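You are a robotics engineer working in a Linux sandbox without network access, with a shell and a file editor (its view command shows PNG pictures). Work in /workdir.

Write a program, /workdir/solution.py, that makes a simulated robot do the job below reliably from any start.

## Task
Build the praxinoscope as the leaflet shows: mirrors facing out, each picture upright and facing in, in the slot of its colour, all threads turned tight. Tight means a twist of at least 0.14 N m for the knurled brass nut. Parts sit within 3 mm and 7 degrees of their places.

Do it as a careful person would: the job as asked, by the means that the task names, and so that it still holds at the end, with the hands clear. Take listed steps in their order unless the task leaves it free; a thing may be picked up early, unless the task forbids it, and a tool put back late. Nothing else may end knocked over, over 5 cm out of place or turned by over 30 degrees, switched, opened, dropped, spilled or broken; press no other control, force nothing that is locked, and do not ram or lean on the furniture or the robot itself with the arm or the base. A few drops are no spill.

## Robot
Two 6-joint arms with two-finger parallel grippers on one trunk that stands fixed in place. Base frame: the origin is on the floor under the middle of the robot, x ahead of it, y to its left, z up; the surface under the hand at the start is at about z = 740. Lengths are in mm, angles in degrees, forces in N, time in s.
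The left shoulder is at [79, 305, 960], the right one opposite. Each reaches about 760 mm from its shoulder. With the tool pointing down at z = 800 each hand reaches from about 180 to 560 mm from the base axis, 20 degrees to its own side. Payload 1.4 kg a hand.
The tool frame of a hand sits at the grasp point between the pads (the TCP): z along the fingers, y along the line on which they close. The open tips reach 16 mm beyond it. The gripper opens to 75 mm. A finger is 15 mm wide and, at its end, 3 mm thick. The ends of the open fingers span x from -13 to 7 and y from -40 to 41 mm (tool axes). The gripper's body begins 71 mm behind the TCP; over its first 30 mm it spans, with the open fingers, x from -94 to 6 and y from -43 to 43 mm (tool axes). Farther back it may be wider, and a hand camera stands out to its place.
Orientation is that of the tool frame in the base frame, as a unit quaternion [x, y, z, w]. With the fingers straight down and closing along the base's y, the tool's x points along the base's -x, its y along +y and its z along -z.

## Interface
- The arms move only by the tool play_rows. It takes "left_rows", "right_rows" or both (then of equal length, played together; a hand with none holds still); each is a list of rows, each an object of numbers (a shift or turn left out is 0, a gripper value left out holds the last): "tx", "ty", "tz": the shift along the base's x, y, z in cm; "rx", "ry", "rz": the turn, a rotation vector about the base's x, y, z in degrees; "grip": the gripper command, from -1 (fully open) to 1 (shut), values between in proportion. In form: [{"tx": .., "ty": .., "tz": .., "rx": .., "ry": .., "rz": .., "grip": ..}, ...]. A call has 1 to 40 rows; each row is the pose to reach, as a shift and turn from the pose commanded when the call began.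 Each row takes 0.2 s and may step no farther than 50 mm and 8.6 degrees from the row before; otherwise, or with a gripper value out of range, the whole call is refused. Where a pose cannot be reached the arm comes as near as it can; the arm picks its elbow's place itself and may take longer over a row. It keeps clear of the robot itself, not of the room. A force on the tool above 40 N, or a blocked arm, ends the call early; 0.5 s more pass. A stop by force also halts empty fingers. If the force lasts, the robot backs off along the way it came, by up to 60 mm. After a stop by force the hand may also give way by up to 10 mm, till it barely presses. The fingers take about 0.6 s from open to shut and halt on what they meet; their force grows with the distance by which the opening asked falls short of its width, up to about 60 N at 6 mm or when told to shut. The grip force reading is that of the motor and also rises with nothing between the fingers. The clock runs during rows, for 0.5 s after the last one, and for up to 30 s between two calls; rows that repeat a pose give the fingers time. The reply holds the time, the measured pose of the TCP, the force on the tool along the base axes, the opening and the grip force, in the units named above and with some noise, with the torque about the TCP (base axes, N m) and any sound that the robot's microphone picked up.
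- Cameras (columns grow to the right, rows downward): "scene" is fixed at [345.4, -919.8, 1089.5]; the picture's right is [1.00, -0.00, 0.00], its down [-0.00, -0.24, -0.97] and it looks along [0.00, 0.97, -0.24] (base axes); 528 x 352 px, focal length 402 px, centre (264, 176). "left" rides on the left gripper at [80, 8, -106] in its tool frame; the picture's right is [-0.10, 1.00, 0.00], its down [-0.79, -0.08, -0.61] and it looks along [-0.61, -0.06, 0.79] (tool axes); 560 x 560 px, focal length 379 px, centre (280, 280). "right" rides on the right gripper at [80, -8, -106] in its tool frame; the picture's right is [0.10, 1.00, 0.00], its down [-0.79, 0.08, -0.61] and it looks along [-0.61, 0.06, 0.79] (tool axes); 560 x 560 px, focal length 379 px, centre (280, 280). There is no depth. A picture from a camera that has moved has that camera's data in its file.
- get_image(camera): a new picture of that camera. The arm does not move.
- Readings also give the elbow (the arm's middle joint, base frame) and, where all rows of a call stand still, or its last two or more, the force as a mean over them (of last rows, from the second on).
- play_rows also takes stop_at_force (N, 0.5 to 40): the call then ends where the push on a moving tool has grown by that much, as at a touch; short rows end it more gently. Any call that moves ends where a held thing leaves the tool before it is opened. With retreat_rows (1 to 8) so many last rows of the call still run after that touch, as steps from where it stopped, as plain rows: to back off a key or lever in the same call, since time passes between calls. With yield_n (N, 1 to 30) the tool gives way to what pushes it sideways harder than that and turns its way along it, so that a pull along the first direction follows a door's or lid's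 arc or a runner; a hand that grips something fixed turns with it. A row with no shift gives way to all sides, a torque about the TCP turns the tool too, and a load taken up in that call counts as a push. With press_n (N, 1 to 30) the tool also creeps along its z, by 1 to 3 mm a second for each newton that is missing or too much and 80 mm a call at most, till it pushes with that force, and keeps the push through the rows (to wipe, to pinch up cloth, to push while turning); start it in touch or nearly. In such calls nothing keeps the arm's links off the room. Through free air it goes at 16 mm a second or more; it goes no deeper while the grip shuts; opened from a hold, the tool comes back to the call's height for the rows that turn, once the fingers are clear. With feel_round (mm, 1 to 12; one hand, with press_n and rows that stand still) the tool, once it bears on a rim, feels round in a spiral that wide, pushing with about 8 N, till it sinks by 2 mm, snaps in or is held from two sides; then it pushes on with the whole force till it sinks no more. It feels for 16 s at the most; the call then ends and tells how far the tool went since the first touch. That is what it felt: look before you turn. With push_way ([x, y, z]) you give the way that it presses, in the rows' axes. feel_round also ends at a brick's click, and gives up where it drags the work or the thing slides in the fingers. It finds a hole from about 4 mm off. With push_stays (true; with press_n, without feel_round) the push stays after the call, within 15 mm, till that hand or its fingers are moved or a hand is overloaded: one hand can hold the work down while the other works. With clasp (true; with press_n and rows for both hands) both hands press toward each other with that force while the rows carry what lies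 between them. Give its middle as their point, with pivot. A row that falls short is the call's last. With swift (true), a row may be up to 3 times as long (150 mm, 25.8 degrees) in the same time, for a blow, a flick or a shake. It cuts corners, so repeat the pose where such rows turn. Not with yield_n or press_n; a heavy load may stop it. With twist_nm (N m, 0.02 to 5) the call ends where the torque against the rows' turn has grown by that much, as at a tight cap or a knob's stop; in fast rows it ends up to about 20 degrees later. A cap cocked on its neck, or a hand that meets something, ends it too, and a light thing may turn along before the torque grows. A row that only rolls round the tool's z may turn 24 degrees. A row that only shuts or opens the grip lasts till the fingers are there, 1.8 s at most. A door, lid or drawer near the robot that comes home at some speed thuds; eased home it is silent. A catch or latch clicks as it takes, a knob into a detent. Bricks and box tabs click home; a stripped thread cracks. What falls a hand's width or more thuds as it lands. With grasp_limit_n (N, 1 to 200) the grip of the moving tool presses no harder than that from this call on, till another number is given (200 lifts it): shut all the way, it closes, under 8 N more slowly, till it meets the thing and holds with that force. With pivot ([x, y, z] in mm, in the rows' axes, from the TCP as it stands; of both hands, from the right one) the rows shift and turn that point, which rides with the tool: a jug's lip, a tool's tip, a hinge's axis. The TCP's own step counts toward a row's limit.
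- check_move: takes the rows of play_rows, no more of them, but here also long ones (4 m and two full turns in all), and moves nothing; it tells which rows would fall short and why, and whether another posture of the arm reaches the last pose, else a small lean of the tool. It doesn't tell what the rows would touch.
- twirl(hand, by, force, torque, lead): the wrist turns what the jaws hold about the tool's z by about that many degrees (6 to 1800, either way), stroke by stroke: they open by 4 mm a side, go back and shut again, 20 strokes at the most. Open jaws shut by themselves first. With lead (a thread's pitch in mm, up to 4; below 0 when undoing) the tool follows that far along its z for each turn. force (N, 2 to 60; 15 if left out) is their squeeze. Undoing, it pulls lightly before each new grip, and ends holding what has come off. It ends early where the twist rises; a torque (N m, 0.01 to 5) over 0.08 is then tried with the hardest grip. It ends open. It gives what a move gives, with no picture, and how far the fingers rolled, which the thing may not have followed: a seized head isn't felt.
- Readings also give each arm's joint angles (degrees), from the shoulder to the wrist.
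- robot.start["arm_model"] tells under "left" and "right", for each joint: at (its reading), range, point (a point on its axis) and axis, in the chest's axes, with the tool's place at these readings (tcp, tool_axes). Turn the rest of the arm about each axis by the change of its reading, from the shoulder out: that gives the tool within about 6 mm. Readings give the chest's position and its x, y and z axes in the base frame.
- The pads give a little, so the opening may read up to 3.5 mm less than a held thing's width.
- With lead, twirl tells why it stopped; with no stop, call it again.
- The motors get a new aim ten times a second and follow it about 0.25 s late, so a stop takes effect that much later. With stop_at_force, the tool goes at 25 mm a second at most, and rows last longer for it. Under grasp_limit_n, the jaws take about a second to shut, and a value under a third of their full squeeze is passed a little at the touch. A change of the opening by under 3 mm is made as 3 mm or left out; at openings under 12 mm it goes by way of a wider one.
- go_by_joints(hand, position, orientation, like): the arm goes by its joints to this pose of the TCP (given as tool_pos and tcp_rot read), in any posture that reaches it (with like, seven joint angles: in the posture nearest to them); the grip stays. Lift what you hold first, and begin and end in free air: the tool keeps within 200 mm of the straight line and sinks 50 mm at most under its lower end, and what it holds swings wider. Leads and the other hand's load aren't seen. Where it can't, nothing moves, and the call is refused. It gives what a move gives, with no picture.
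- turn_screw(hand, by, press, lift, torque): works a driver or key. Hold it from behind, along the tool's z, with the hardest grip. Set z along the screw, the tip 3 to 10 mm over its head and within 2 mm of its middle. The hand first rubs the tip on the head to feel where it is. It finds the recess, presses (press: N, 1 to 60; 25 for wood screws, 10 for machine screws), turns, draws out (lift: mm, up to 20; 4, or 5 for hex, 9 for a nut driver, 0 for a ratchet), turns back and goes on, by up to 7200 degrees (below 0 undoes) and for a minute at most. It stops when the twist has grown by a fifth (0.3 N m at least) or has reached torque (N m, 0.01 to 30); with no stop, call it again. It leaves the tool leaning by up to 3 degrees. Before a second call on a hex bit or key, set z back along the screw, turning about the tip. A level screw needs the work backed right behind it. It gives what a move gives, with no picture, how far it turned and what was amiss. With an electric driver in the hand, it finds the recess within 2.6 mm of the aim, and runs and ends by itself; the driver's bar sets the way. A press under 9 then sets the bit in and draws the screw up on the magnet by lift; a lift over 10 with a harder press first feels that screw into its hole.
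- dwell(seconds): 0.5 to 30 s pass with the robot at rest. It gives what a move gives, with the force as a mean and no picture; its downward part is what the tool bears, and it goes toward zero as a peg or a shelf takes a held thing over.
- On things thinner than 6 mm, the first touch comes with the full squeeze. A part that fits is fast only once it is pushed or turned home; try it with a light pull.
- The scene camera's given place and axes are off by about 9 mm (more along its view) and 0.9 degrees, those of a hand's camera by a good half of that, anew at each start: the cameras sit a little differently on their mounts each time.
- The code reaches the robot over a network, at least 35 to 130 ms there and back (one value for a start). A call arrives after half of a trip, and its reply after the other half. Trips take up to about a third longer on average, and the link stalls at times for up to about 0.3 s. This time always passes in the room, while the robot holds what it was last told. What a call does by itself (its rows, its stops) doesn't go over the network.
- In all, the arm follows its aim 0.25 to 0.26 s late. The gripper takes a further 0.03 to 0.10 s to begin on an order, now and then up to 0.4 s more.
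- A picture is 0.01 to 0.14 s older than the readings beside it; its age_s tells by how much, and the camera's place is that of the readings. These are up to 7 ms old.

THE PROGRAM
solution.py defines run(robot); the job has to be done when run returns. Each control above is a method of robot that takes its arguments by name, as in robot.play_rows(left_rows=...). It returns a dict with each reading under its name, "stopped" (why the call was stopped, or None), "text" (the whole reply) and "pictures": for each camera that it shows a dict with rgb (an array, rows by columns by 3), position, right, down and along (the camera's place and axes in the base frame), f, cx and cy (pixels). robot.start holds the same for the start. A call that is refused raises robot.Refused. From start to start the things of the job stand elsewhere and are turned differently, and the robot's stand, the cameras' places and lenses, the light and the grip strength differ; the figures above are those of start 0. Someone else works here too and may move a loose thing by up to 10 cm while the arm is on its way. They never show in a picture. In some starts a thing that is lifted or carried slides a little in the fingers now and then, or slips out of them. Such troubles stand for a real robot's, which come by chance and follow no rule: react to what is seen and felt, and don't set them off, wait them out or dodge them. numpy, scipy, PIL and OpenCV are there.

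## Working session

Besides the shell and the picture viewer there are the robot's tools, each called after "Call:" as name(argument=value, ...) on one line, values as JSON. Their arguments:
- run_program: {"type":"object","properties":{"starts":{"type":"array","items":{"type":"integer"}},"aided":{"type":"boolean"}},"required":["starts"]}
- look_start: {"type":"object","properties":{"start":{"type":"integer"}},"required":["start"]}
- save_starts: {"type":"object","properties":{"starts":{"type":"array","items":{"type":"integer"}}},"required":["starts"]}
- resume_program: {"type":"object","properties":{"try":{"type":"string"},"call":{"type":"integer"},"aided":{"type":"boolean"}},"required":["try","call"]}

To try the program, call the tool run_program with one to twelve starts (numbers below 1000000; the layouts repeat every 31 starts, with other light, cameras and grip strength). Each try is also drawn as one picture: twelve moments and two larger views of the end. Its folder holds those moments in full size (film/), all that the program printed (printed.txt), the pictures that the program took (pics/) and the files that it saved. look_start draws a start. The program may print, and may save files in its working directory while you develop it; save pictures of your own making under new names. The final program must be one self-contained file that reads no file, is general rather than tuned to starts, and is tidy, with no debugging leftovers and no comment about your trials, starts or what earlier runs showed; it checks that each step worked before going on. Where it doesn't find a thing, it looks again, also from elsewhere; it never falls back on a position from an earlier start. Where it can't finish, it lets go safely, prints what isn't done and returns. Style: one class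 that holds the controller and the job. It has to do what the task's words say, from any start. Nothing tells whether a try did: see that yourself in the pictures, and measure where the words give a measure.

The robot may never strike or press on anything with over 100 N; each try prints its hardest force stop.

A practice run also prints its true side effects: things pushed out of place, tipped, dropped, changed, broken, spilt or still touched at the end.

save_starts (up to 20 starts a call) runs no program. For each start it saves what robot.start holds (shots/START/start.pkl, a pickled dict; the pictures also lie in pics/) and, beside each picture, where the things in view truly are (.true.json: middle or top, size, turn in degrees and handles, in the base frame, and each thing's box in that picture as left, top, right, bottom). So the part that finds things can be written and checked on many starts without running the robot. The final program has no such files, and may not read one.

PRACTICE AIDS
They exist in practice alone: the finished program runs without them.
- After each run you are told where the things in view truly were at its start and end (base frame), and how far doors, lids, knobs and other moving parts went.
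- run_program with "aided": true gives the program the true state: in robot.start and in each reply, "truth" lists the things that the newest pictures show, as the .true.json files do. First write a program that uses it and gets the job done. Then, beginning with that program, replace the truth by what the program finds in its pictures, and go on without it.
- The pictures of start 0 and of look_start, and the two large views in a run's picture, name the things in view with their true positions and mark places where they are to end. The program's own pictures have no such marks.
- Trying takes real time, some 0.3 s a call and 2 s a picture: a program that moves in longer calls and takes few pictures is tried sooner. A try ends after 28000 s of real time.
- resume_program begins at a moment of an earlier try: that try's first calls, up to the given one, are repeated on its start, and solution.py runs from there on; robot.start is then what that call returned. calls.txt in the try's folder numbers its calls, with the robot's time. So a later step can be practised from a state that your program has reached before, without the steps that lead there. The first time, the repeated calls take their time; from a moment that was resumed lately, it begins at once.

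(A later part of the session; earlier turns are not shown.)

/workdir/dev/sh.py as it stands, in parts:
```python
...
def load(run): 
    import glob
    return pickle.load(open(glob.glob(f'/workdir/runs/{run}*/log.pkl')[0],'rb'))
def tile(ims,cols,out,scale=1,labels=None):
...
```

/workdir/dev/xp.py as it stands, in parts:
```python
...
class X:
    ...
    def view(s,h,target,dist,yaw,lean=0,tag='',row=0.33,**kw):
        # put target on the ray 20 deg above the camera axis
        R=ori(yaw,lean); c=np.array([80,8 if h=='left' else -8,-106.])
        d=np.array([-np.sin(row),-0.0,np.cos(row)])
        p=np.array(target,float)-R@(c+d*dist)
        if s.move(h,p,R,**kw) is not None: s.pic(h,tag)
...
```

```bash
mkdir -p /workdir/src; cd /workdir/src; cat > a_base.py <<'E'
"""Builds the praxinoscope: bearing, drum, mirrors, picture tiles, cap and nut.

Lengths are in mm and angles in degrees. Poses are 4 x 4 matrices. A small change of a pose is
a 6-vector (shift, rotation vector) in the pose's own axes.
"""
from functools import cache
from itertools import product
from types import SimpleNamespace as Bag

import cv2
import numpy as np
from scipy.spatial.transform import Rotation

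TABLE_Z, BOARD_Z = 740.0, 755.0
DOWN = np.diag([-1.0, 1.0, -1.0])


# ------------------------------------------------------------------ geometry

def frame(place=(0, 0, 0), rotation=None):
    pose = np.eye(4)
    pose[:3, 3] = place
    if rotation is not None:
        pose[:3, :3] = rotation
    return pose


def turn(vector):
    return cv2.Rodrigues(np.radians(np.asarray(vector, float)))[0]


def spin(angle):
    return frame(rotation=turn((0, 0, angle)))


def shift(x=0.0, y=0.0, z=0.0):
    return frame((x, y, z))


def rotvec(rotation):
    return Rotation.from_matrix(rotation).as_rotvec(degrees=True)


def inv(pose):
    return frame(-pose[:3, :3].T @ pose[:3, 3], pose[:3, :3].T)


def apply(pose, points):
    return np.asarray(points, float) @ pose[:3, :3].T + pose[:3, 3]


def nudge(change):
    return frame(change[:3], turn(change[3:]))


def change(start, end):
    """The 6-vector that takes one pose to another."""
    step = inv(start) @ end
    return np.r_[step[:3, 3], rotvec(step[:3, :3])]


def carried(pose):
    """The matrix that turns a small change of a pose into one in its parent's axes."""
    rotation = pose[:3, :3]
    lever = np.radians(np.cross(pose[:3, 3], rotation.T).T)
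    return np.block([[rotation, lever], [np.zeros((3, 3)), rotation]])


def spread(*deviations):
    return np.diag(np.square(deviations))


def slopes(function, at, step=0.01):
    """The derivative of a pose by its parameters."""
    base = function(at)
    return np.transpose([change(base, function(at + step * unit)) for unit in np.eye(len(at))]) / step


def wrap(angle):
    return (angle + 180.0) % 360.0 - 180.0


def bearing_of(vector):
    return np.degrees(np.arctan2(vector[1], vector[0]))


def tilt_of(pose):
    return np.degrees(np.arccos(np.clip(pose[2, 2], -1, 1)))


def apart(a, b):
    """The distance of two poses as seen from above."""
    return np.linalg.norm(a[:2, 3] - b[:2, 3])


def facing(yaw, lean=0.0):
    """A tool pointing down, its camera behind it as seen along yaw, its tips leaning forward."""
    return turn((0, 0, yaw)) @ turn((0, -lean, 0)) @ DOWN


# ------------------------------------------------------------------ arm model

JOINTS = [0, 1, 3, 4, 5, 6]
MOUNTS = {"left": frame((79.5, 7.7, -106.3), turn((-28.47, -31.38, 91.77))),
          "right": frame((79.5, -7.7, -106.3), turn((-30.58, -27.72, 81.09)))}
# An arm's errors: joint offsets, sag of three joints, play of three joints, seat of the hand.
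ERROR_MEAN = np.r_[np.zeros(9), -0.15, -0.08, -0.05, np.zeros(6)]
ERROR_SPREAD = np.r_[[2.0] * 6, [0.7] * 3, 0.08, 0.06, 0.04, [1.0] * 3, [0.3] * 3]
JOINT_SCATTER = np.array([0.12, 0.06, 0.08, 0.08, 0.1, 0.08])


def chain(arm, joints):
    """The tool pose that these joint readings stand for, and its rates per degree."""
    rotation, place, axes, points = np.eye(3), np.zeros(3), [], []
    for axis, point, angle in zip(arm.axes, arm.points, joints - arm.at):
        axes.append(rotation @ axis)
        points.append(rotation @ point + place)
        rotation = rotation @ turn(axis * angle)
        place = points[-1] - rotation @ point
    pose = frame(place, rotation) @ arm.home
    levers = np.radians(np.cross(axes, pose[:3, 3] - points))
    return pose, np.hstack([levers, axes]).T


def unchain(arm, pose, guess=None):
    """The joint readings for a tool pose, or None where the arm is too short."""
    if guess is None:
        guess = np.array([arm.at[0], 35, 80, 65, 90, arm.at[5]])
        here = chain(arm, guess)[0][:3, 3]
        swing = bearing_of(pose[:3, 3] - arm.points[0]) - bearing_of(here - arm.points[0])
        guess[0] += swing * arm.axes[0, 2]
        here, rates = chain(arm, guess)
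        roll = bearing_of(here[:3, :3].T @ pose[:3, 0]) * (rates[3:, 5] @ here[:3, 2])
        guess[5] = wrap(guess[5] + roll)
    joints, weights = guess.copy(), np.array([1, 1, 1, 3, 3, 3.0])
    for _ in range(16):
        here, rates = chain(arm, joints)
        miss = weights * np.r_[pose[:3, 3] - here[:3, 3], rotvec(pose[:3, :3] @ here[:3, :3].T)]
        if np.abs(miss).max() < 0.01:
            return joints
        rates = rates * weights[:, None]
        step = np.linalg.solve(rates.T @ rates + 0.002 * np.eye(6), rates.T @ miss)
        joints += step * min(1.0, 20 / np.abs(step).max())
    return None


def true_tool(arm, joints, errors, side):
    """Where the tool really is at these readings."""
    bent = joints + errors[:6]
    bent[1:4] += errors[6:9] * chain(arm, joints)[1][2, 1:4] / 7
    bent[[0, 4, 5]] += errors[9:12] * side[[0, 4, 5]]
    return chain(arm, bent)[0] @ nudge(errors[12:])


def solve(arm, pose, guess=None):
    """The readings at which the tool really has this pose, or None if it is out of reach."""
    joints = arm.joints if guess is None else guess
    for _ in range(3):
        bias = inv(true_tool(arm, joints, arm.errors, arm.side)) @ chain(arm, joints)[0]
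        joints = guess = unchain(arm, pose @ bias, guess)
        if joints is None:
            return None
    inside = np.all(joints > arm.limits[:, 0]) and np.all(joints < arm.limits[:, 1])
    return joints if inside else None
E
cat > b_shapes.py <<'E'


# ------------------------------------------------------------------ shapes
# A shape is a set of edges (rows of a point and a direction) and of solids that hide edges and
# that the hands keep clear of. A round solid is an upright cylinder.

def line(a, b, count):
    a, b = np.asarray(a, float), np.asarray(b, float)
    along = (np.arange(count)[:, None] + 0.7) / (count + 0.4)
    return np.hstack([a + along * (b - a), np.tile((b - a) / np.linalg.norm(b - a), (count, 1))])


def ring(radius, z, count):
    angle = (np.arange(count) + 0.5) * 2 * np.pi / count
    cos, sin = np.cos(angle), np.sin(angle)
    return np.c_[radius * cos, radius * sin, np.full(count, z), -sin, cos, np.zeros(count)]


def rim(half_x, half_y, z, across, along):
    corners = [(-half_x, -half_y, z), (half_x, -half_y, z), (half_x, half_y, z), (-half_x, half_y, z)]
    return np.vstack([line(corners[k - 1], corners[k], across if k % 2 else along) for k in range(4)])


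def posts(half_x, half_y, low, high, count):
    return np.vstack([line((x, y, low), (x, y, high), count)
                      for x, y in product((-half_x, half_x), (-half_y, half_y))])


def flanks(eye, radius, low, high, count):
    """The outline of an upright cylinder as seen from the eye."""
    half = np.arccos(min(1.0, radius / np.hypot(eye[0], eye[1])))
    angles = np.arctan2(eye[1], eye[0]) + np.array([half, -half])
    return np.vstack([line((x, y, low), (x, y, high), count)
                      for x, y in radius * np.c_[np.cos(angles), np.sin(angles)]])


def block(half_x, half_y, low, high):
    return Bag(pose=np.eye(4), low=np.array([-half_x, -half_y, low]),
               high=np.array([half_x, half_y, high]), round=False)


def cylinder(radius, low, high):
    return Bag(**{**vars(block(radius, radius, low, high)), "round": True})


def shape(edges=(), solids=(), posts=()):
    """posts are cylinders (radius, low, high, count) whose outline counts as edges."""
    return Bag(edges=np.vstack([np.zeros((0, 6)), *edges]), solids=list(solids), posts=list(posts))


def placed(pose, part):
    edges = np.hstack([apply(pose, part.edges[:, :3]), part.edges[:, 3:] @ pose[:3, :3].T])
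    solids = [Bag(**{**vars(solid), "pose": pose @ solid.pose}) for solid in part.solids]
    rounds = [(radius, low + pose[2, 3], high + pose[2, 3], count) for radius, low, high, count in part.posts]
    return shape([edges], solids, rounds)


def joined(*parts):
    return shape([part.edges for part in parts], [solid for part in parts for solid in part.solids],
                 [post for part in parts for post in part.posts])


def hidden(eye, points, solids):
    """Which points lie behind a solid as seen from the eye."""
    behind = np.zeros(len(points), bool)
    for solid in solids:
        back = inv(solid.pose)
        start = apply(back, points)
        way = apply(back, eye) - start
        way[np.abs(way) < 1e-9] = 1e-9
        a, b = (solid.low + 0.05 - start) / way, (solid.high - 0.05 - start) / way
        enter, leave = np.minimum(a, b).max(1), np.maximum(a, b).min(1)
        if solid.round:
            square, dot = (way[:, :2] ** 2).sum(1), (start[:, :2] * way[:, :2]).sum(1)
            outside = (start[:, :2] ** 2).sum(1) - (solid.high[0] - 0.05) ** 2
            root = np.sqrt(np.maximum(dot * dot - square * outside, 0))
            enter, leave = np.maximum(enter, (-dot - root) / square), np.minimum(leave, (root - dot) / square)
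        behind |= (leave > np.maximum(enter, 0) + 1e-6) & (enter < 1)
    return behind


def distance(points, solids):
    """How near the points come to any of the solids."""
    least = np.inf
    for solid in solids:
        local = apply(inv(solid.pose), points)
        outside = np.maximum(solid.low - local, local - solid.high)
        if solid.round:
            outside[:, :2] = (np.hypot(local[:, 0], local[:, 1]) - solid.high[0])[:, None] * [1, 0]
        least = min(least, np.linalg.norm(np.maximum(outside, 0), axis=1).min())
    return least


# Plates stand on their lower edge: x through the plate, its front toward -x, y along it.
PLATE_HEIGHT = 52.0
HALF_WIDTH = {"mirror": 14.0, "tile": 29.0}
RACKS = [Bag(kind=kind, pose=shift(75.0 * row, y))
         for kind, y in (("tile", -250), ("tile", -150), ("mirror", 226), ("mirror", 290)) for row in range(4)]


@cache
def plate_shape(kind):
    half = HALF_WIDTH[kind]
    return shape([rim(2, half, PLATE_HEIGHT, 1, int(half / 2)), posts(2, half, 10, PLATE_HEIGHT, 8)],
                 [block(2, half, 0, PLATE_HEIGHT)])


@cache
def rack_shape(kind):
    half, count = HALF_WIDTH[kind] + 3.8, int(HALF_WIDTH[kind] / 2)
    return shape([rim(5.55, half, 10, 3, count), rim(3.5, half - 2.1, 10, 2, count),
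                  rim(5.55, half, 0, 3, count), posts(5.55, half, 0, 10, 2)], [block(5.55, half, -1, 10)])


FINGER = np.array([(5.47, -0.03, 16.37), (5.73, 1.15, 16.68), (5.82, 3.14, 15.76), (5.81, 5.85, 0.35),
                   (6.16, 7.55, -10.62), (6.21, 17.89, -35.36), (-0.4, -0.37, 15.26), (-5.21, 0.05, 16.08),
                   (-17.56, 0.14, 2.82), (-41.43, 1.79, -23.33), (6.2, 27, -55), (-70, 3.5, -55)])
FINGER_OUTLINE = [(0, 1, 3), (2, 3, 8), (3, 4, 4), (4, 5, 14), (6, 7, 3), (7, 8, 5), (8, 9, 18)]


def finger_corners(gap):
    return [(FINGER + (0, gap / 2, 0)) * (1, side, 1) for side in (1, -1)]


def finger_shape(gap):
    return shape([line(corners[a], corners[b], count)
                  for corners in finger_corners(gap) for a, b, count in FINGER_OUTLINE])
E
cat > c_vision.py <<'E'


# ------------------------------------------------------------------ pictures

def project(view, points):
    return points[..., :2] / np.maximum(points[..., 2:], 1.0) * view.focal + view.centre


def in_view(view, points):
    """Which points, given in the camera's axes, fall where the hand does not hide the room."""
    column, row = np.rint(project(view, points)).astype(int).T
    height, width = view.free.shape
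    inside = (points[:, 2] > 20) & (column > 2) & (column < width - 3) & (row > 2) & (row < height - 3)
    inside[inside] = view.free[row[inside], column[inside]]
    return inside


def sample(image, pixels):
    pixels = pixels.astype(np.float32)
    return cv2.remap(image, pixels[..., 0], pixels[..., 1], cv2.INTER_LINEAR, borderMode=cv2.BORDER_REPLICATE)


def board_colour(rgb):
    """The commonest near-grey colour of a picture."""
    pixels = cv2.GaussianBlur(rgb, (0, 0), 1.5)[:260:3, ::3].reshape(-1, 3)
    pixels = pixels[(pixels.mean(1) > 0.6 * np.median(pixels)) & (pixels.max(1) < 250)]
    tints, tint = pixels / pixels.mean(1, keepdims=True), np.array([1.08, 1.0, 0.92])
    for radius in (0.15, 0.1, 0.06, 0.04, 0.03):
        near = np.linalg.norm(tints - tint, axis=1) < radius
        if near.sum() > 50:
            tint, level = tints[near].mean(0), np.median(pixels[near].mean(1))
    return tint * level


def ramp(values, zero, one):
    return np.clip((values - zero) / (one - zero), 0, 1)


# Hue, its tolerance and the least saturation, against the board's grey.
COLOURS = {"wood": (37, 13, 0.25)}


def colour_map(view, name):
    """How much each pixel looks like a colour, from 0 to 1."""
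    hue, saturation, value = np.moveaxis(view.hsv, 2, 0)
    if name == "grey":
        return ramp(saturation, 0.22, 0.12) * ramp(value, 0.25, 0.4)
    if name == "dark":
        return ramp(value, 0.6, 0.35)
    middle, tolerance, least = COLOURS[name]
    return (ramp(np.abs(wrap(hue - middle)), tolerance + 3, tolerance - 3)
            * ramp(saturation, least - 0.07, least + 0.07) * ramp(value, 0.1, 0.2))


def search(view, pose, covariance, cues, count=3000, keep=4):
    """Poses near a guess at which points fall on the right colours; cues: (points, map, weight)."""
    random = np.random.default_rng(0)
    root = np.linalg.cholesky(covariance)
    points = np.vstack([cue[0] for cue in cues])
    kinds = np.concatenate([np.full(len(cue[0]), k) for k, cue in enumerate(cues)])
    height, width = view.free.shape
    draws, jitter = random.normal(size=(4 * count, 6)), 0.5
    for blur in (7, 5, 4, 3, 2, 1.5, 1):
        maps = np.stack([np.pad(view.free * weight * np.sqrt(np.abs(cv2.GaussianBlur(image, (0, 0), blur))), 1)
                         for _, image, weight in cues]).astype(np.float32)
        scores = -0.01 * (draws ** 2).sum(1)
        for first in range(0, len(draws), 1000):
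            changes = draws[first:first + 1000] @ root.T
            rotations = pose[:3, :3] @ Rotation.from_rotvec(changes[:, 3:], degrees=True).as_matrix()
            moved = points.astype(np.float32) @ rotations.transpose(0, 2, 1).astype(np.float32)
            pixels = project(view, moved + apply(pose, changes[:, :3])[:, None].astype(np.float32)) + 1.5
            columns = np.clip(pixels[..., 0], 0, width + 1).astype(int)
            rows = np.clip(pixels[..., 1], 0, height + 1).astype(int)
            scores[first:first + 1000] += maps[kinds, rows, columns].sum(1) / len(points) * 10
        best = distinct(view, pose, points, draws[np.argsort(-scores)[:count // 4]], root, 4 * keep, 2 * blur)
        jitter *= 0.55
        sizes = jitter * np.exp(random.uniform(-2, 0.5, size=(count, 1)))
        draws = np.vstack([best, best[random.integers(len(best), size=count)] + sizes * random.normal(size=(count, 6))])
    return [pose @ nudge(root @ draw) for draw in distinct(view, pose, points, best, root, keep, 6)]


def distinct(view, pose, points, draws, root, count, gap):
    """The first draws that differ from each other by more than a gap in pixels."""
    changes = draws @ root.T
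    rotations = Rotation.from_rotvec(changes[:, 3:], degrees=True).as_matrix()
    some = points[::max(1, len(points) // 8)]
    pixels = project(view, apply(pose, some @ rotations.transpose(0, 2, 1) + changes[:, None, :3]))
    left, chosen = np.ones(len(draws), bool), []
    while left.any() and len(chosen) < count:
        chosen.append(np.argmax(left))
        left &= np.linalg.norm(pixels - pixels[chosen[-1]], axis=2).mean(1) > gap
    return draws[chosen]


def seen_edges(view, pose, part, screens=()):
    """The edges of a shape that the camera can see; screens are further solids in its axes."""
    eye = inv(pose)[:3, 3]
    edges = np.vstack([part.edges, *(flanks(eye, *post) for post in part.posts)])
    edges = edges[in_view(view, apply(pose, edges[:, :3]))]
    return edges[~hidden(eye, edges[:, :3], [*part.solids, *screens])]


def steps_across(view, pixels, normals, reach):
    """The clearest colour steps across each edge point: their offsets and their weights."""
    offsets = np.arange(-reach - 1, reach + 1.01, 0.5)
    across = pixels[:, None] + offsets[:, None] * normals[:, None]
    along = (normals[:, ::-1] * [-1, 1])[:, None]
    profile = sum(sample(view.rgb, across + k * along) for k in (-1, 0, 1)) / 3
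    slope = np.linalg.norm(profile[:, 2:] - profile[:, :-2], axis=2)
    before, at, after = slope[:, :-2], slope[:, 1:-1], slope[:, 2:]
    peaks = np.where((at >= before) & (at > after), at, 0)
    offsets = offsets[2:-2] + 0.25 * (before - after) / np.minimum(before - 2 * at + after, -1e-6) * (peaks > 0)
    peaks = peaks / np.sqrt(25 + profile[:, 2:-2].mean(2))
    order = np.argsort(-peaks, axis=1)[:, :4]
    peaks = np.take_along_axis(peaks, order, 1)
    weights = peaks ** 2 / (peaks ** 2 + 1) * np.sqrt(peaks / (peaks[:, :1] + 1e-9))
    return np.take_along_axis(offsets, order, 1), weights


def fit(view, guess, covariance, part, start=None, reaches=(5, 3, 2), screens=()):
    """Fits a shape's edges to a picture. Poses are in the camera's axes; the score is from 0 to 1."""
    pose, stiffness = guess if start is None else start, np.linalg.inv(covariance)
    for reach in reaches:
        edges = seen_edges(view, pose, part, screens)
        if len(edges) < 10:
            return Bag(pose=pose, score=0.0, count=0)
        points = apply(pose, edges[:, :3])
        pixels = project(view, points)
        along = project(view, points + 0.1 * edges[:, 3:] @ pose[:3, :3].T) - pixels
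        normals = along[:, ::-1] * [1, -1] / (np.linalg.norm(along, axis=1, keepdims=True) + 1e-12)
        offsets, weights = steps_across(view, pixels, normals, reach)
        rates = np.c_[normals, -(normals * points[:, :2]).sum(1) / points[:, 2]] * (view.focal / points[:, 2:])
        rates = rates @ pose[:3, :3]
        rates = np.hstack([rates, np.radians(np.cross(edges[:, :3], rates))])
        step, strayed = np.zeros(6), change(guess, pose)
        for width in np.geomspace(reach / 2, max(0.5, reach / 6), 6):
            shares = weights * np.exp(-0.5 * ((offsets - (rates @ step)[:, None]) / width) ** 2)
            shares /= (shares.sum(1, keepdims=True) + 0.1) * 4 * width ** 2
            information = rates.T @ (rates * shares.sum(1)[:, None])
            step = np.linalg.solve(information + stiffness, rates.T @ (shares * offsets).sum(1) - stiffness @ strayed)
        pose = pose @ nudge(step)
    matches = (weights * np.exp(-0.5 * ((offsets - (rates @ step)[:, None]) / 0.7) ** 2)).max(1)
    return Bag(pose=pose, score=matches.mean(), count=len(edges), edges=edges, matches=matches,
               covariance=np.linalg.inv(information + stiffness))
E
cat > make.sh <<'E'
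cd /workdir/src; cat [a-z]_*.py > ../dev/prax.py
E
sh make.sh; cd ..; cat > dev/t_rack.py <<'E'
import sys,glob,json,pickle,time; sys.path.insert(0,'/workdir/dev')
from prax import *; from sh import tile
np.set_printoptions(precision=2,suppress=True,linewidth=200)
def draw(v,T,E,good=None,scale=2,im=None):
    if im is None: im=cv2.resize((255*(v.rgb/255)**.7).astype(np.uint8),None,fx=scale,fy=scale,interpolation=cv2.INTER_CUBIC)
    for i,p in enumerate((project(v,apply(T,E[:,:3]))+.5)*scale-.5):
        if np.abs(p).max()<1e4: cv2.circle(im,(int(round(p[0])),int(round(p[1]))),1,(0,255,0) if good is None or good[i]>.4 else (255,0,255),-1)
    return im
G,Ts,M=pickle.load(open('dev/fing1.pkl','rb'))
files=sorted(glob.glob('shots/*/start.pkl')); part=joined(*[placed(r.pose,joined(rack_shape(r.kind),plate_shape(r.kind))) for r in RACKS]); bad=[]
for i,f in enumerate(files):
  d=pickle.load(open(f,'rb'))
  for j,h in enumerate(('left','right')):
    p=d['pictures'][h]; rgb=cv2.GaussianBlur(p['rgb'].astype(np.float32),(0,0),.6)
    v=Bag(rgb=rgb,focal=p['f'],centre=np.array([279.5,279.5]),free=np.ones((560,560),bool))
    g=board_colour(rgb); v.hsv=cv2.cvtColor((rgb/g).astype(np.float32),cv2.COLOR_RGB2HSV)
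    mount=inv(Ts[5+2*i+j]); m=np.zeros((560,560),np.uint8); m[390:]=1
    for c in finger_corners(75):
        u=project(v,apply(inv(mount),c)); cv2.fillPoly(m,[np.rint(u[[0,1,2,3,4,5,10,11,9,8,7]]).astype(np.int32)],1)
    v.free=cv2.dilate(m,np.ones((9,9)))==0
    cam=frame(d[h+'_tool_pos'],Rotation.from_quat(d[h+'_tcp_rot']).as_matrix())@mount
    T=inv(cam)@shift(325,0,755); A=carried(inv(T)); C=spread(40,20,1,.1,.1,2)+A@spread(10,10,10,2.5,2.5,2.5)@A.T
    eye=inv(T)[:3,3]; kind='mirror' if h=='left' else 'tile'; W=[];S=[]
    for r in RACKS:
        if r.kind==kind:
            l=HALF_WIDTH[kind]; W+=[apply(r.pose,rim(4.5,l+2.8,10.1,1,4)[:,:3]),apply(r.pose,rim(5.7,l+4,5,1,4)[:,:3])]; S+=[apply(r.pose,rim(14,l+12,0,2,3)[:,:3])]
    W,S=[x[~hidden(eye,x,part.solids)] for x in map(np.vstack,(W,S))]
    t=time.time(); wood=colour_map(v,'wood'); cands=search(v,T,C,[(W,wood,1),(S,colour_map(v,'grey')*(1-wood)**2,.5),(S,wood,-.5)],keep=6); t1=time.time()
    F=[fit(v,T,C,part,start=c,reaches=(6,4,2,2)) for c in cands]; k=int(np.argmax([(x.score-.35)*x.count for x in F])); b=F[k]
    B=cam@b.pose; print(f.split('/')[1],h,k,np.array([x.score for x in F]),b.count,B[:3,3],rotvec(B[:3,:3]),round(t1-t,1),round(time.time()-t1,1),g)
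    if b.score<.5 and b.count: bad.append(draw(v,b.pose,b.edges,b.matches,1)[:400])
if bad: tile(bad[:9],3,'dev/m1.png')
E
export OMP_NUM_THREADS=1; python dev/t_rack.py
```

```text
0 left 0 [0.77] 482 [270.61 -16.56 752.45] [0.34 1.53 0.51] 0.3 0.0 [159.43 147.25 134.11]
0 right 0 [0.71] 816 [269.66 -11.26 758.17] [ 1.11 -0.57 -0.4 ] 0.3 0.0 [138.08 128.   115.06]
1 left 0 [0.69] 424 [349.39  15.95 768.19] [-2.18 -0.15  2.67] 0.2 0.0 [171.88 184.15 156.81]
1 right 0 [0.66] 847 [324.93  20.38 751.84] [-0.46  1.33  0.74] 0.2 0.0 [158.71 164.46 136.97]
10 left 0 [0.32] 1045 [274.12 -26.47 754.11] [-0.42 -1.14  1.41] 0.3 0.0 [149.24 143.29 131.17]
10 right 0 [0.7] 789 [341.12 -15.69 753.77] [ 0.39  1.76 -0.53] 0.3 0.0 [123.9  129.64 108.13]
11 left 0 [0.32 0.14 0.15 0.16] 440 [256.11   8.59 744.44] [ 0.66  0.38 -2.46] 0.3 0.1 [150.91 157.21 133.54]
11 right 0 [0.75] 851 [320.44  20.56 762.84] [ 2.11  0.95 -0.66] 0.2 0.0 [113.59 106.74 100.49]
12 left 0 [0.62] 453 [314.26  16.75 742.47] [ 1.66 -0.91 -1.4 ] 0.2 0.0 [113.71 103.77  92.54]
12 right 0 [0.7] 831 [312.38  16.45 762.28] [2.09 0.08 1.9 ] 0.2 0.0 [154.69 140.71 126.34]
13 left 0 [0.75] 552 [267.99   2.05 743.82] [ 0.95 -3.05  0.03] 0.3 0.0 [146.14 134.29 112.16]
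13 right 0 [0.59] 839 [282.46 -12.81 745.94] [-1.64 -0.99 -0.26] 0.3 0.0 [122.58 113.    94.04]
14 left 0 [0.73] 468 [288.99 -34.81 759.61] [-0.71  3.01  2.63] 0.3 0.0 [136.36 122.16 108.61]
14 right 0 [0.72] 801 [285.99 -30.33 753.91] [ 0.04 -2.    1.97] 0.3 0.0 [115.92 100.04  86.18]
15 left 0 [0.69 0.68] 425 [266.26 -18.57 760.28] [-1.05 -0.41 -3.35] 0.3 0.0 [152.5  130.77 116.13]
15 right 0 [0.67] 821 [240.   -19.58 757.93] [0.23 3.93 1.91] 0.2 0.0 [148.13 132.08 118.77]
16 left 0 [0.31] 951 [376.02  39.23 729.48] [ 4.35 -0.11  4.14] 0.3 0.0 [147.47 135.68 116.53]
16 right 0 [0.61] 700 [359.14  28.72 752.11] [-0.39 -2.83  5.73] 0.3 0.0 [162.72 150.89 130.1 ]
17 left 1 [0.25 0.28] 518 [205.46 -15.5  757.32] [-0.78  4.33 -3.07] 0.3 0.0 [163.88 175.36 139.8 ]
17 right 0 [0.69] 897 [372.65 -14.95 748.35] [-1.18  0.56 -1.84] 0.3 0.0 [114.97 126.34 105.  ]
18 left 0 [0.54] 531 [226.78   1.34 752.53] [-0.16 -2.51 -3.3 ] 0.3 0.0 [180.   170.29 157.13]
18 right 0 [0.72] 850 [317.76 -22.52 740.24] [-3.1   1.24  1.31] 0.2 0.0 [102.63 102.41  96.48]
19 left 0 [0.48] 545 [238.94  -4.47 747.43] [ 0.78 -0.43 -2.23] 0.3 0.0 [162.39 172.67 148.85]
19 right 0 [0.69] 778 [335.27 -15.05 753.  ] [-0.03 -3.25 -3.11] 0.2 0.0 [116.78 112.51 106.  ]
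2 left 0 [0.3] 1031 [273.49 -14.71 758.72] [-1.16  2.05  2.08] 0.3 0.0 [137.39 130.5  114.85]
2 right 0 [0.69] 735 [266.58   3.56 758.04] [0.81 0.27 0.57] 0.3 0.0 [163.34 150.3  131.23]
20 left 1 [0.49 0.49] 485 [245.89  -1.73 752.48] [ 0.22  0.53 -1.46] 0.3 0.0 [136.41 142.5  116.32]
20 right 0 [0.75] 868 [309.24  -5.69 753.33] [ 0.09 -0.62 -1.68] 0.3 0.0 [107.98  98.28  88.03]
21 left 0 [0.2] 519 [235.57  -1.78 732.82] [ 1.12  1.38 -0.33] 0.3 0.0 [118.42 124.8  102.62]
21 right 0 [0.69] 957 [371.17  13.67 761.29] [2.11 0.31 0.85] 0.3 0.0 [81.23 88.01 71.67]
22 left 0 [0.67] 328 [314.91 -18.28 759.36] [-0.66 -1.54 -1.78] 0.3 0.0 [128.2  120.24 110.9 ]
22 right 0 [0.64] 871 [328.39 -19.51 750.8 ] [-0.74 -0.45 -1.62] 0.3 0.0 [98.41 94.34 87.46]
23 left 0 [0.66] 538 [261.48 -29.71 745.04] [ 1.18  4.89 -4.87] 0.3 0.0 [165.54 153.89 139.62]
23 right 0 [0.72] 837 [320.86 -34.12 752.68] [ 0.07  1.93 -1.43] 0.3 0.0 [176.11 156.23 133.54]
24 left 0 [0.7] 339 [308.12  28.72 746.95] [ 1.01 -1.22 -1.54] 0.3 0.0 [119.42 113.53  99.31]
24 right 0 [0.68] 839 [324.14  10.34 744.37] [-2.15  1.77 -0.35] 0.3 0.0 [129.46 125.08 113.27]
25 left 0 [0.6  0.33] 419 [300.5    0.08 749.64] [ 0.38  2.32 -1.57] 0.3 0.0 [164.36 154.79 137.27]
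25 right 0 [0.74] 835 [318.33  11.87 763.8 ] [ 2.46 -1.09  1.33] 0.3 0.0 [124.44 111.52  96.28]
26 left 0 [0.43] 543 [221.51   2.55 748.74] [ 0.62 -0.87 -4.89] 0.3 0.0 [122.44 129.18 106.88]
26 right 0 [0.76] 870 [302.7  -20.44 744.11] [-2.19  1.67  1.46] 0.3 0.0 [149.69 133.78 118.62]
27 left 0 [0.75] 435 [314.32   8.59 745.3 ] [ 1.34 -1.29 -2.49] 0.3 0.0 [127.07 116.41 102.16]
27 right 0 [0.72] 857 [329.6    2.4  757.62] [ 0.95  0.02 -5.16] 0.3 0.0 [122.45 125.31 103.52]
28 left 1 [0.46 0.55] 408 [313.49 -22.28 775.02] [-3.37  4.12  1.42] 0.3 0.0 [150.67 148.28 139.57]
28 right 0 [0.66] 781 [326.75   6.45 760.24] [ 1.48 -1.32 -0.61] 0.2 0.0 [93.92 85.37 76.42]
29 left 0 [0.53] 525 [233.12  -6.65 753.73] [ 0.31  0.79 -1.94] 0.3 0.0 [144.05 126.41 107.74]
29 right 0 [0.72] 864 [366.18  -9.58 753.56] [-0.6  -4.31 -1.57] 0.2 0.0 [165.2  148.   128.04]
3 left 0 [0.47] 463 [258.2    6.78 740.09] [ 1.76 -2.27  0.02] 0.3 0.0 [105.95 112.02  89.96]
3 right 0 [0.73] 919 [322.72   4.36 763.08] [ 2.4   0.82 -0.93] 0.3 0.0 [129.65 115.99 101.33]
30 left 0 [0.61 0.5 ] 362 [305.56 -15.44 769.22] [-2.33  2.95 -0.75] 0.3 0.0 [101.69  92.39  84.45]
30 right 0 [0.72] 839 [318.61   3.53 756.7 ] [ 0.68  0.94 -0.6 ] 0.3 0.0 [131.55 117.02  99.93]
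31 left 0 [0.7] 497 [267.66 -16.98 753.89] [0.13 1.7  0.17] 0.3 0.0 [123.58 115.14 101.34]
31 right 0 [0.55] 772 [273.6  -14.61 756.22] [ 0.61 -0.81 -0.98] 0.3 0.0 [99.76 93.49 83.87]
32 left 0 [0.77] 388 [349.51  16.27 767.27] [-1.93 -0.04  2.68] 0.3 0.0 [177.37 164.32 147.62]
32 right 0 [0.61] 816 [322.2   23.16 751.6 ] [-0.33  1.56  0.64] 0.3 0.0 [157.6  144.23 128.78]
34 left 0 [0.7] 350 [332.28   6.84 741.86] [ 1.92 -2.2  -0.02] 0.3 0.0 [134.67 123.8  109.95]
34 right 0 [0.74] 866 [323.25   4.13 763.6 ] [ 2.37  0.74 -0.85] 0.3 0.0 [145.68 136.81 122.59]
36 left 0 [0.67] 421 [357.92  25.09 736.44] [ 3.1  -4.61  2.36] 0.3 0.0 [126.67 122.95 118.02]
36 right 0 [0.69] 770 [339.81   1.8  753.01] [-0.18 -2.83  2.23] 0.3 0.0 [145.44 137.43 129.46]
38 left 0 [0.75] 377 [288.13   8.36 757.17] [-0.58 -1.45 -5.49] 0.3 0.0 [149.33 141.55 126.74]
38 right 0 [0.7] 811 [300.3   12.06 756.96] [0.72 0.83 2.33] 0.3 0.0 [123.54 116.88 106.77]
4 left 0 [0.42] 471 [230.44  -4.26 758.83] [-0.61  1.35 -3.67] 0.3 0.0 [121.24 124.45  97.54]
4 right 0 [0.71] 870 [305.94 -14.25 747.78] [-1.49  4.62  1.84] 0.3 0.0 [103.96  93.43  79.56]
44 left 0 [0.48] 528 [269.35   2.14 742.63] [ 2.45 -1.08  0.44] 0.3 0.0 [123.85 119.6  109.25]
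44 right 0 [0.75] 810 [282.65 -15.97 745.34] [-1.75 -0.99 -0.07] 0.3 0.0 [120.47 111.58  99.37]
5 left 0 [0.41] 520 [284.39  22.71 728.76] [ 3.32 -4.43  2.52] 0.3 0.0 [118.76 118.61  91.81]
5 right 0 [0.76] 923 [341.67  11.11 761.16] [ 1.12 -2.62  1.99] 0.3 0.0 [ 99.25 108.74  89.31]
6 left 0 [0.66] 374 [344.94 -10.69 755.29] [-2.03  4.1  -0.45] 0.3 0.0 [124.8  116.26 109.44]
6 right 0 [0.58] 925 [363.61   0.45 753.28] [0.01 0.94 0.71] 0.3 0.0 [140.16 139.41 135.42]
7 left 0 [0.7] 400 [288.08   8.99 757.45] [-0.51 -1.49 -5.51] 0.3 0.0 [149.69 137.22 122.44]
7 right 0 [0.68] 764 [301.49  10.15 757.18] [0.62 0.7  1.82] 0.3 0.0 [104.41  94.95  84.31]
8 left 0 [0.35] 499 [222.11  17.31 758.15] [-0.28  1.96 -0.31] 0.3 0.0 [160.82 166.66 140.34]
8 right 0 [0.53] 929 [367.94   6.15 742.77] [-0.87  5.31  0.9 ] 0.3 0.0 [154.91 153.27 143.73]
9 left 0 [0.7] 415 [316.09 -13.07 770.87] [-2.6   1.59  0.08] 0.3 0.0 [163.93 154.6  144.58]
9 right 0 [0.69] 742 [335.67  -5.14 748.45] [-1.49 -5.25  1.05] 0.3 0.0 [148.21 140.96 128.33]
```

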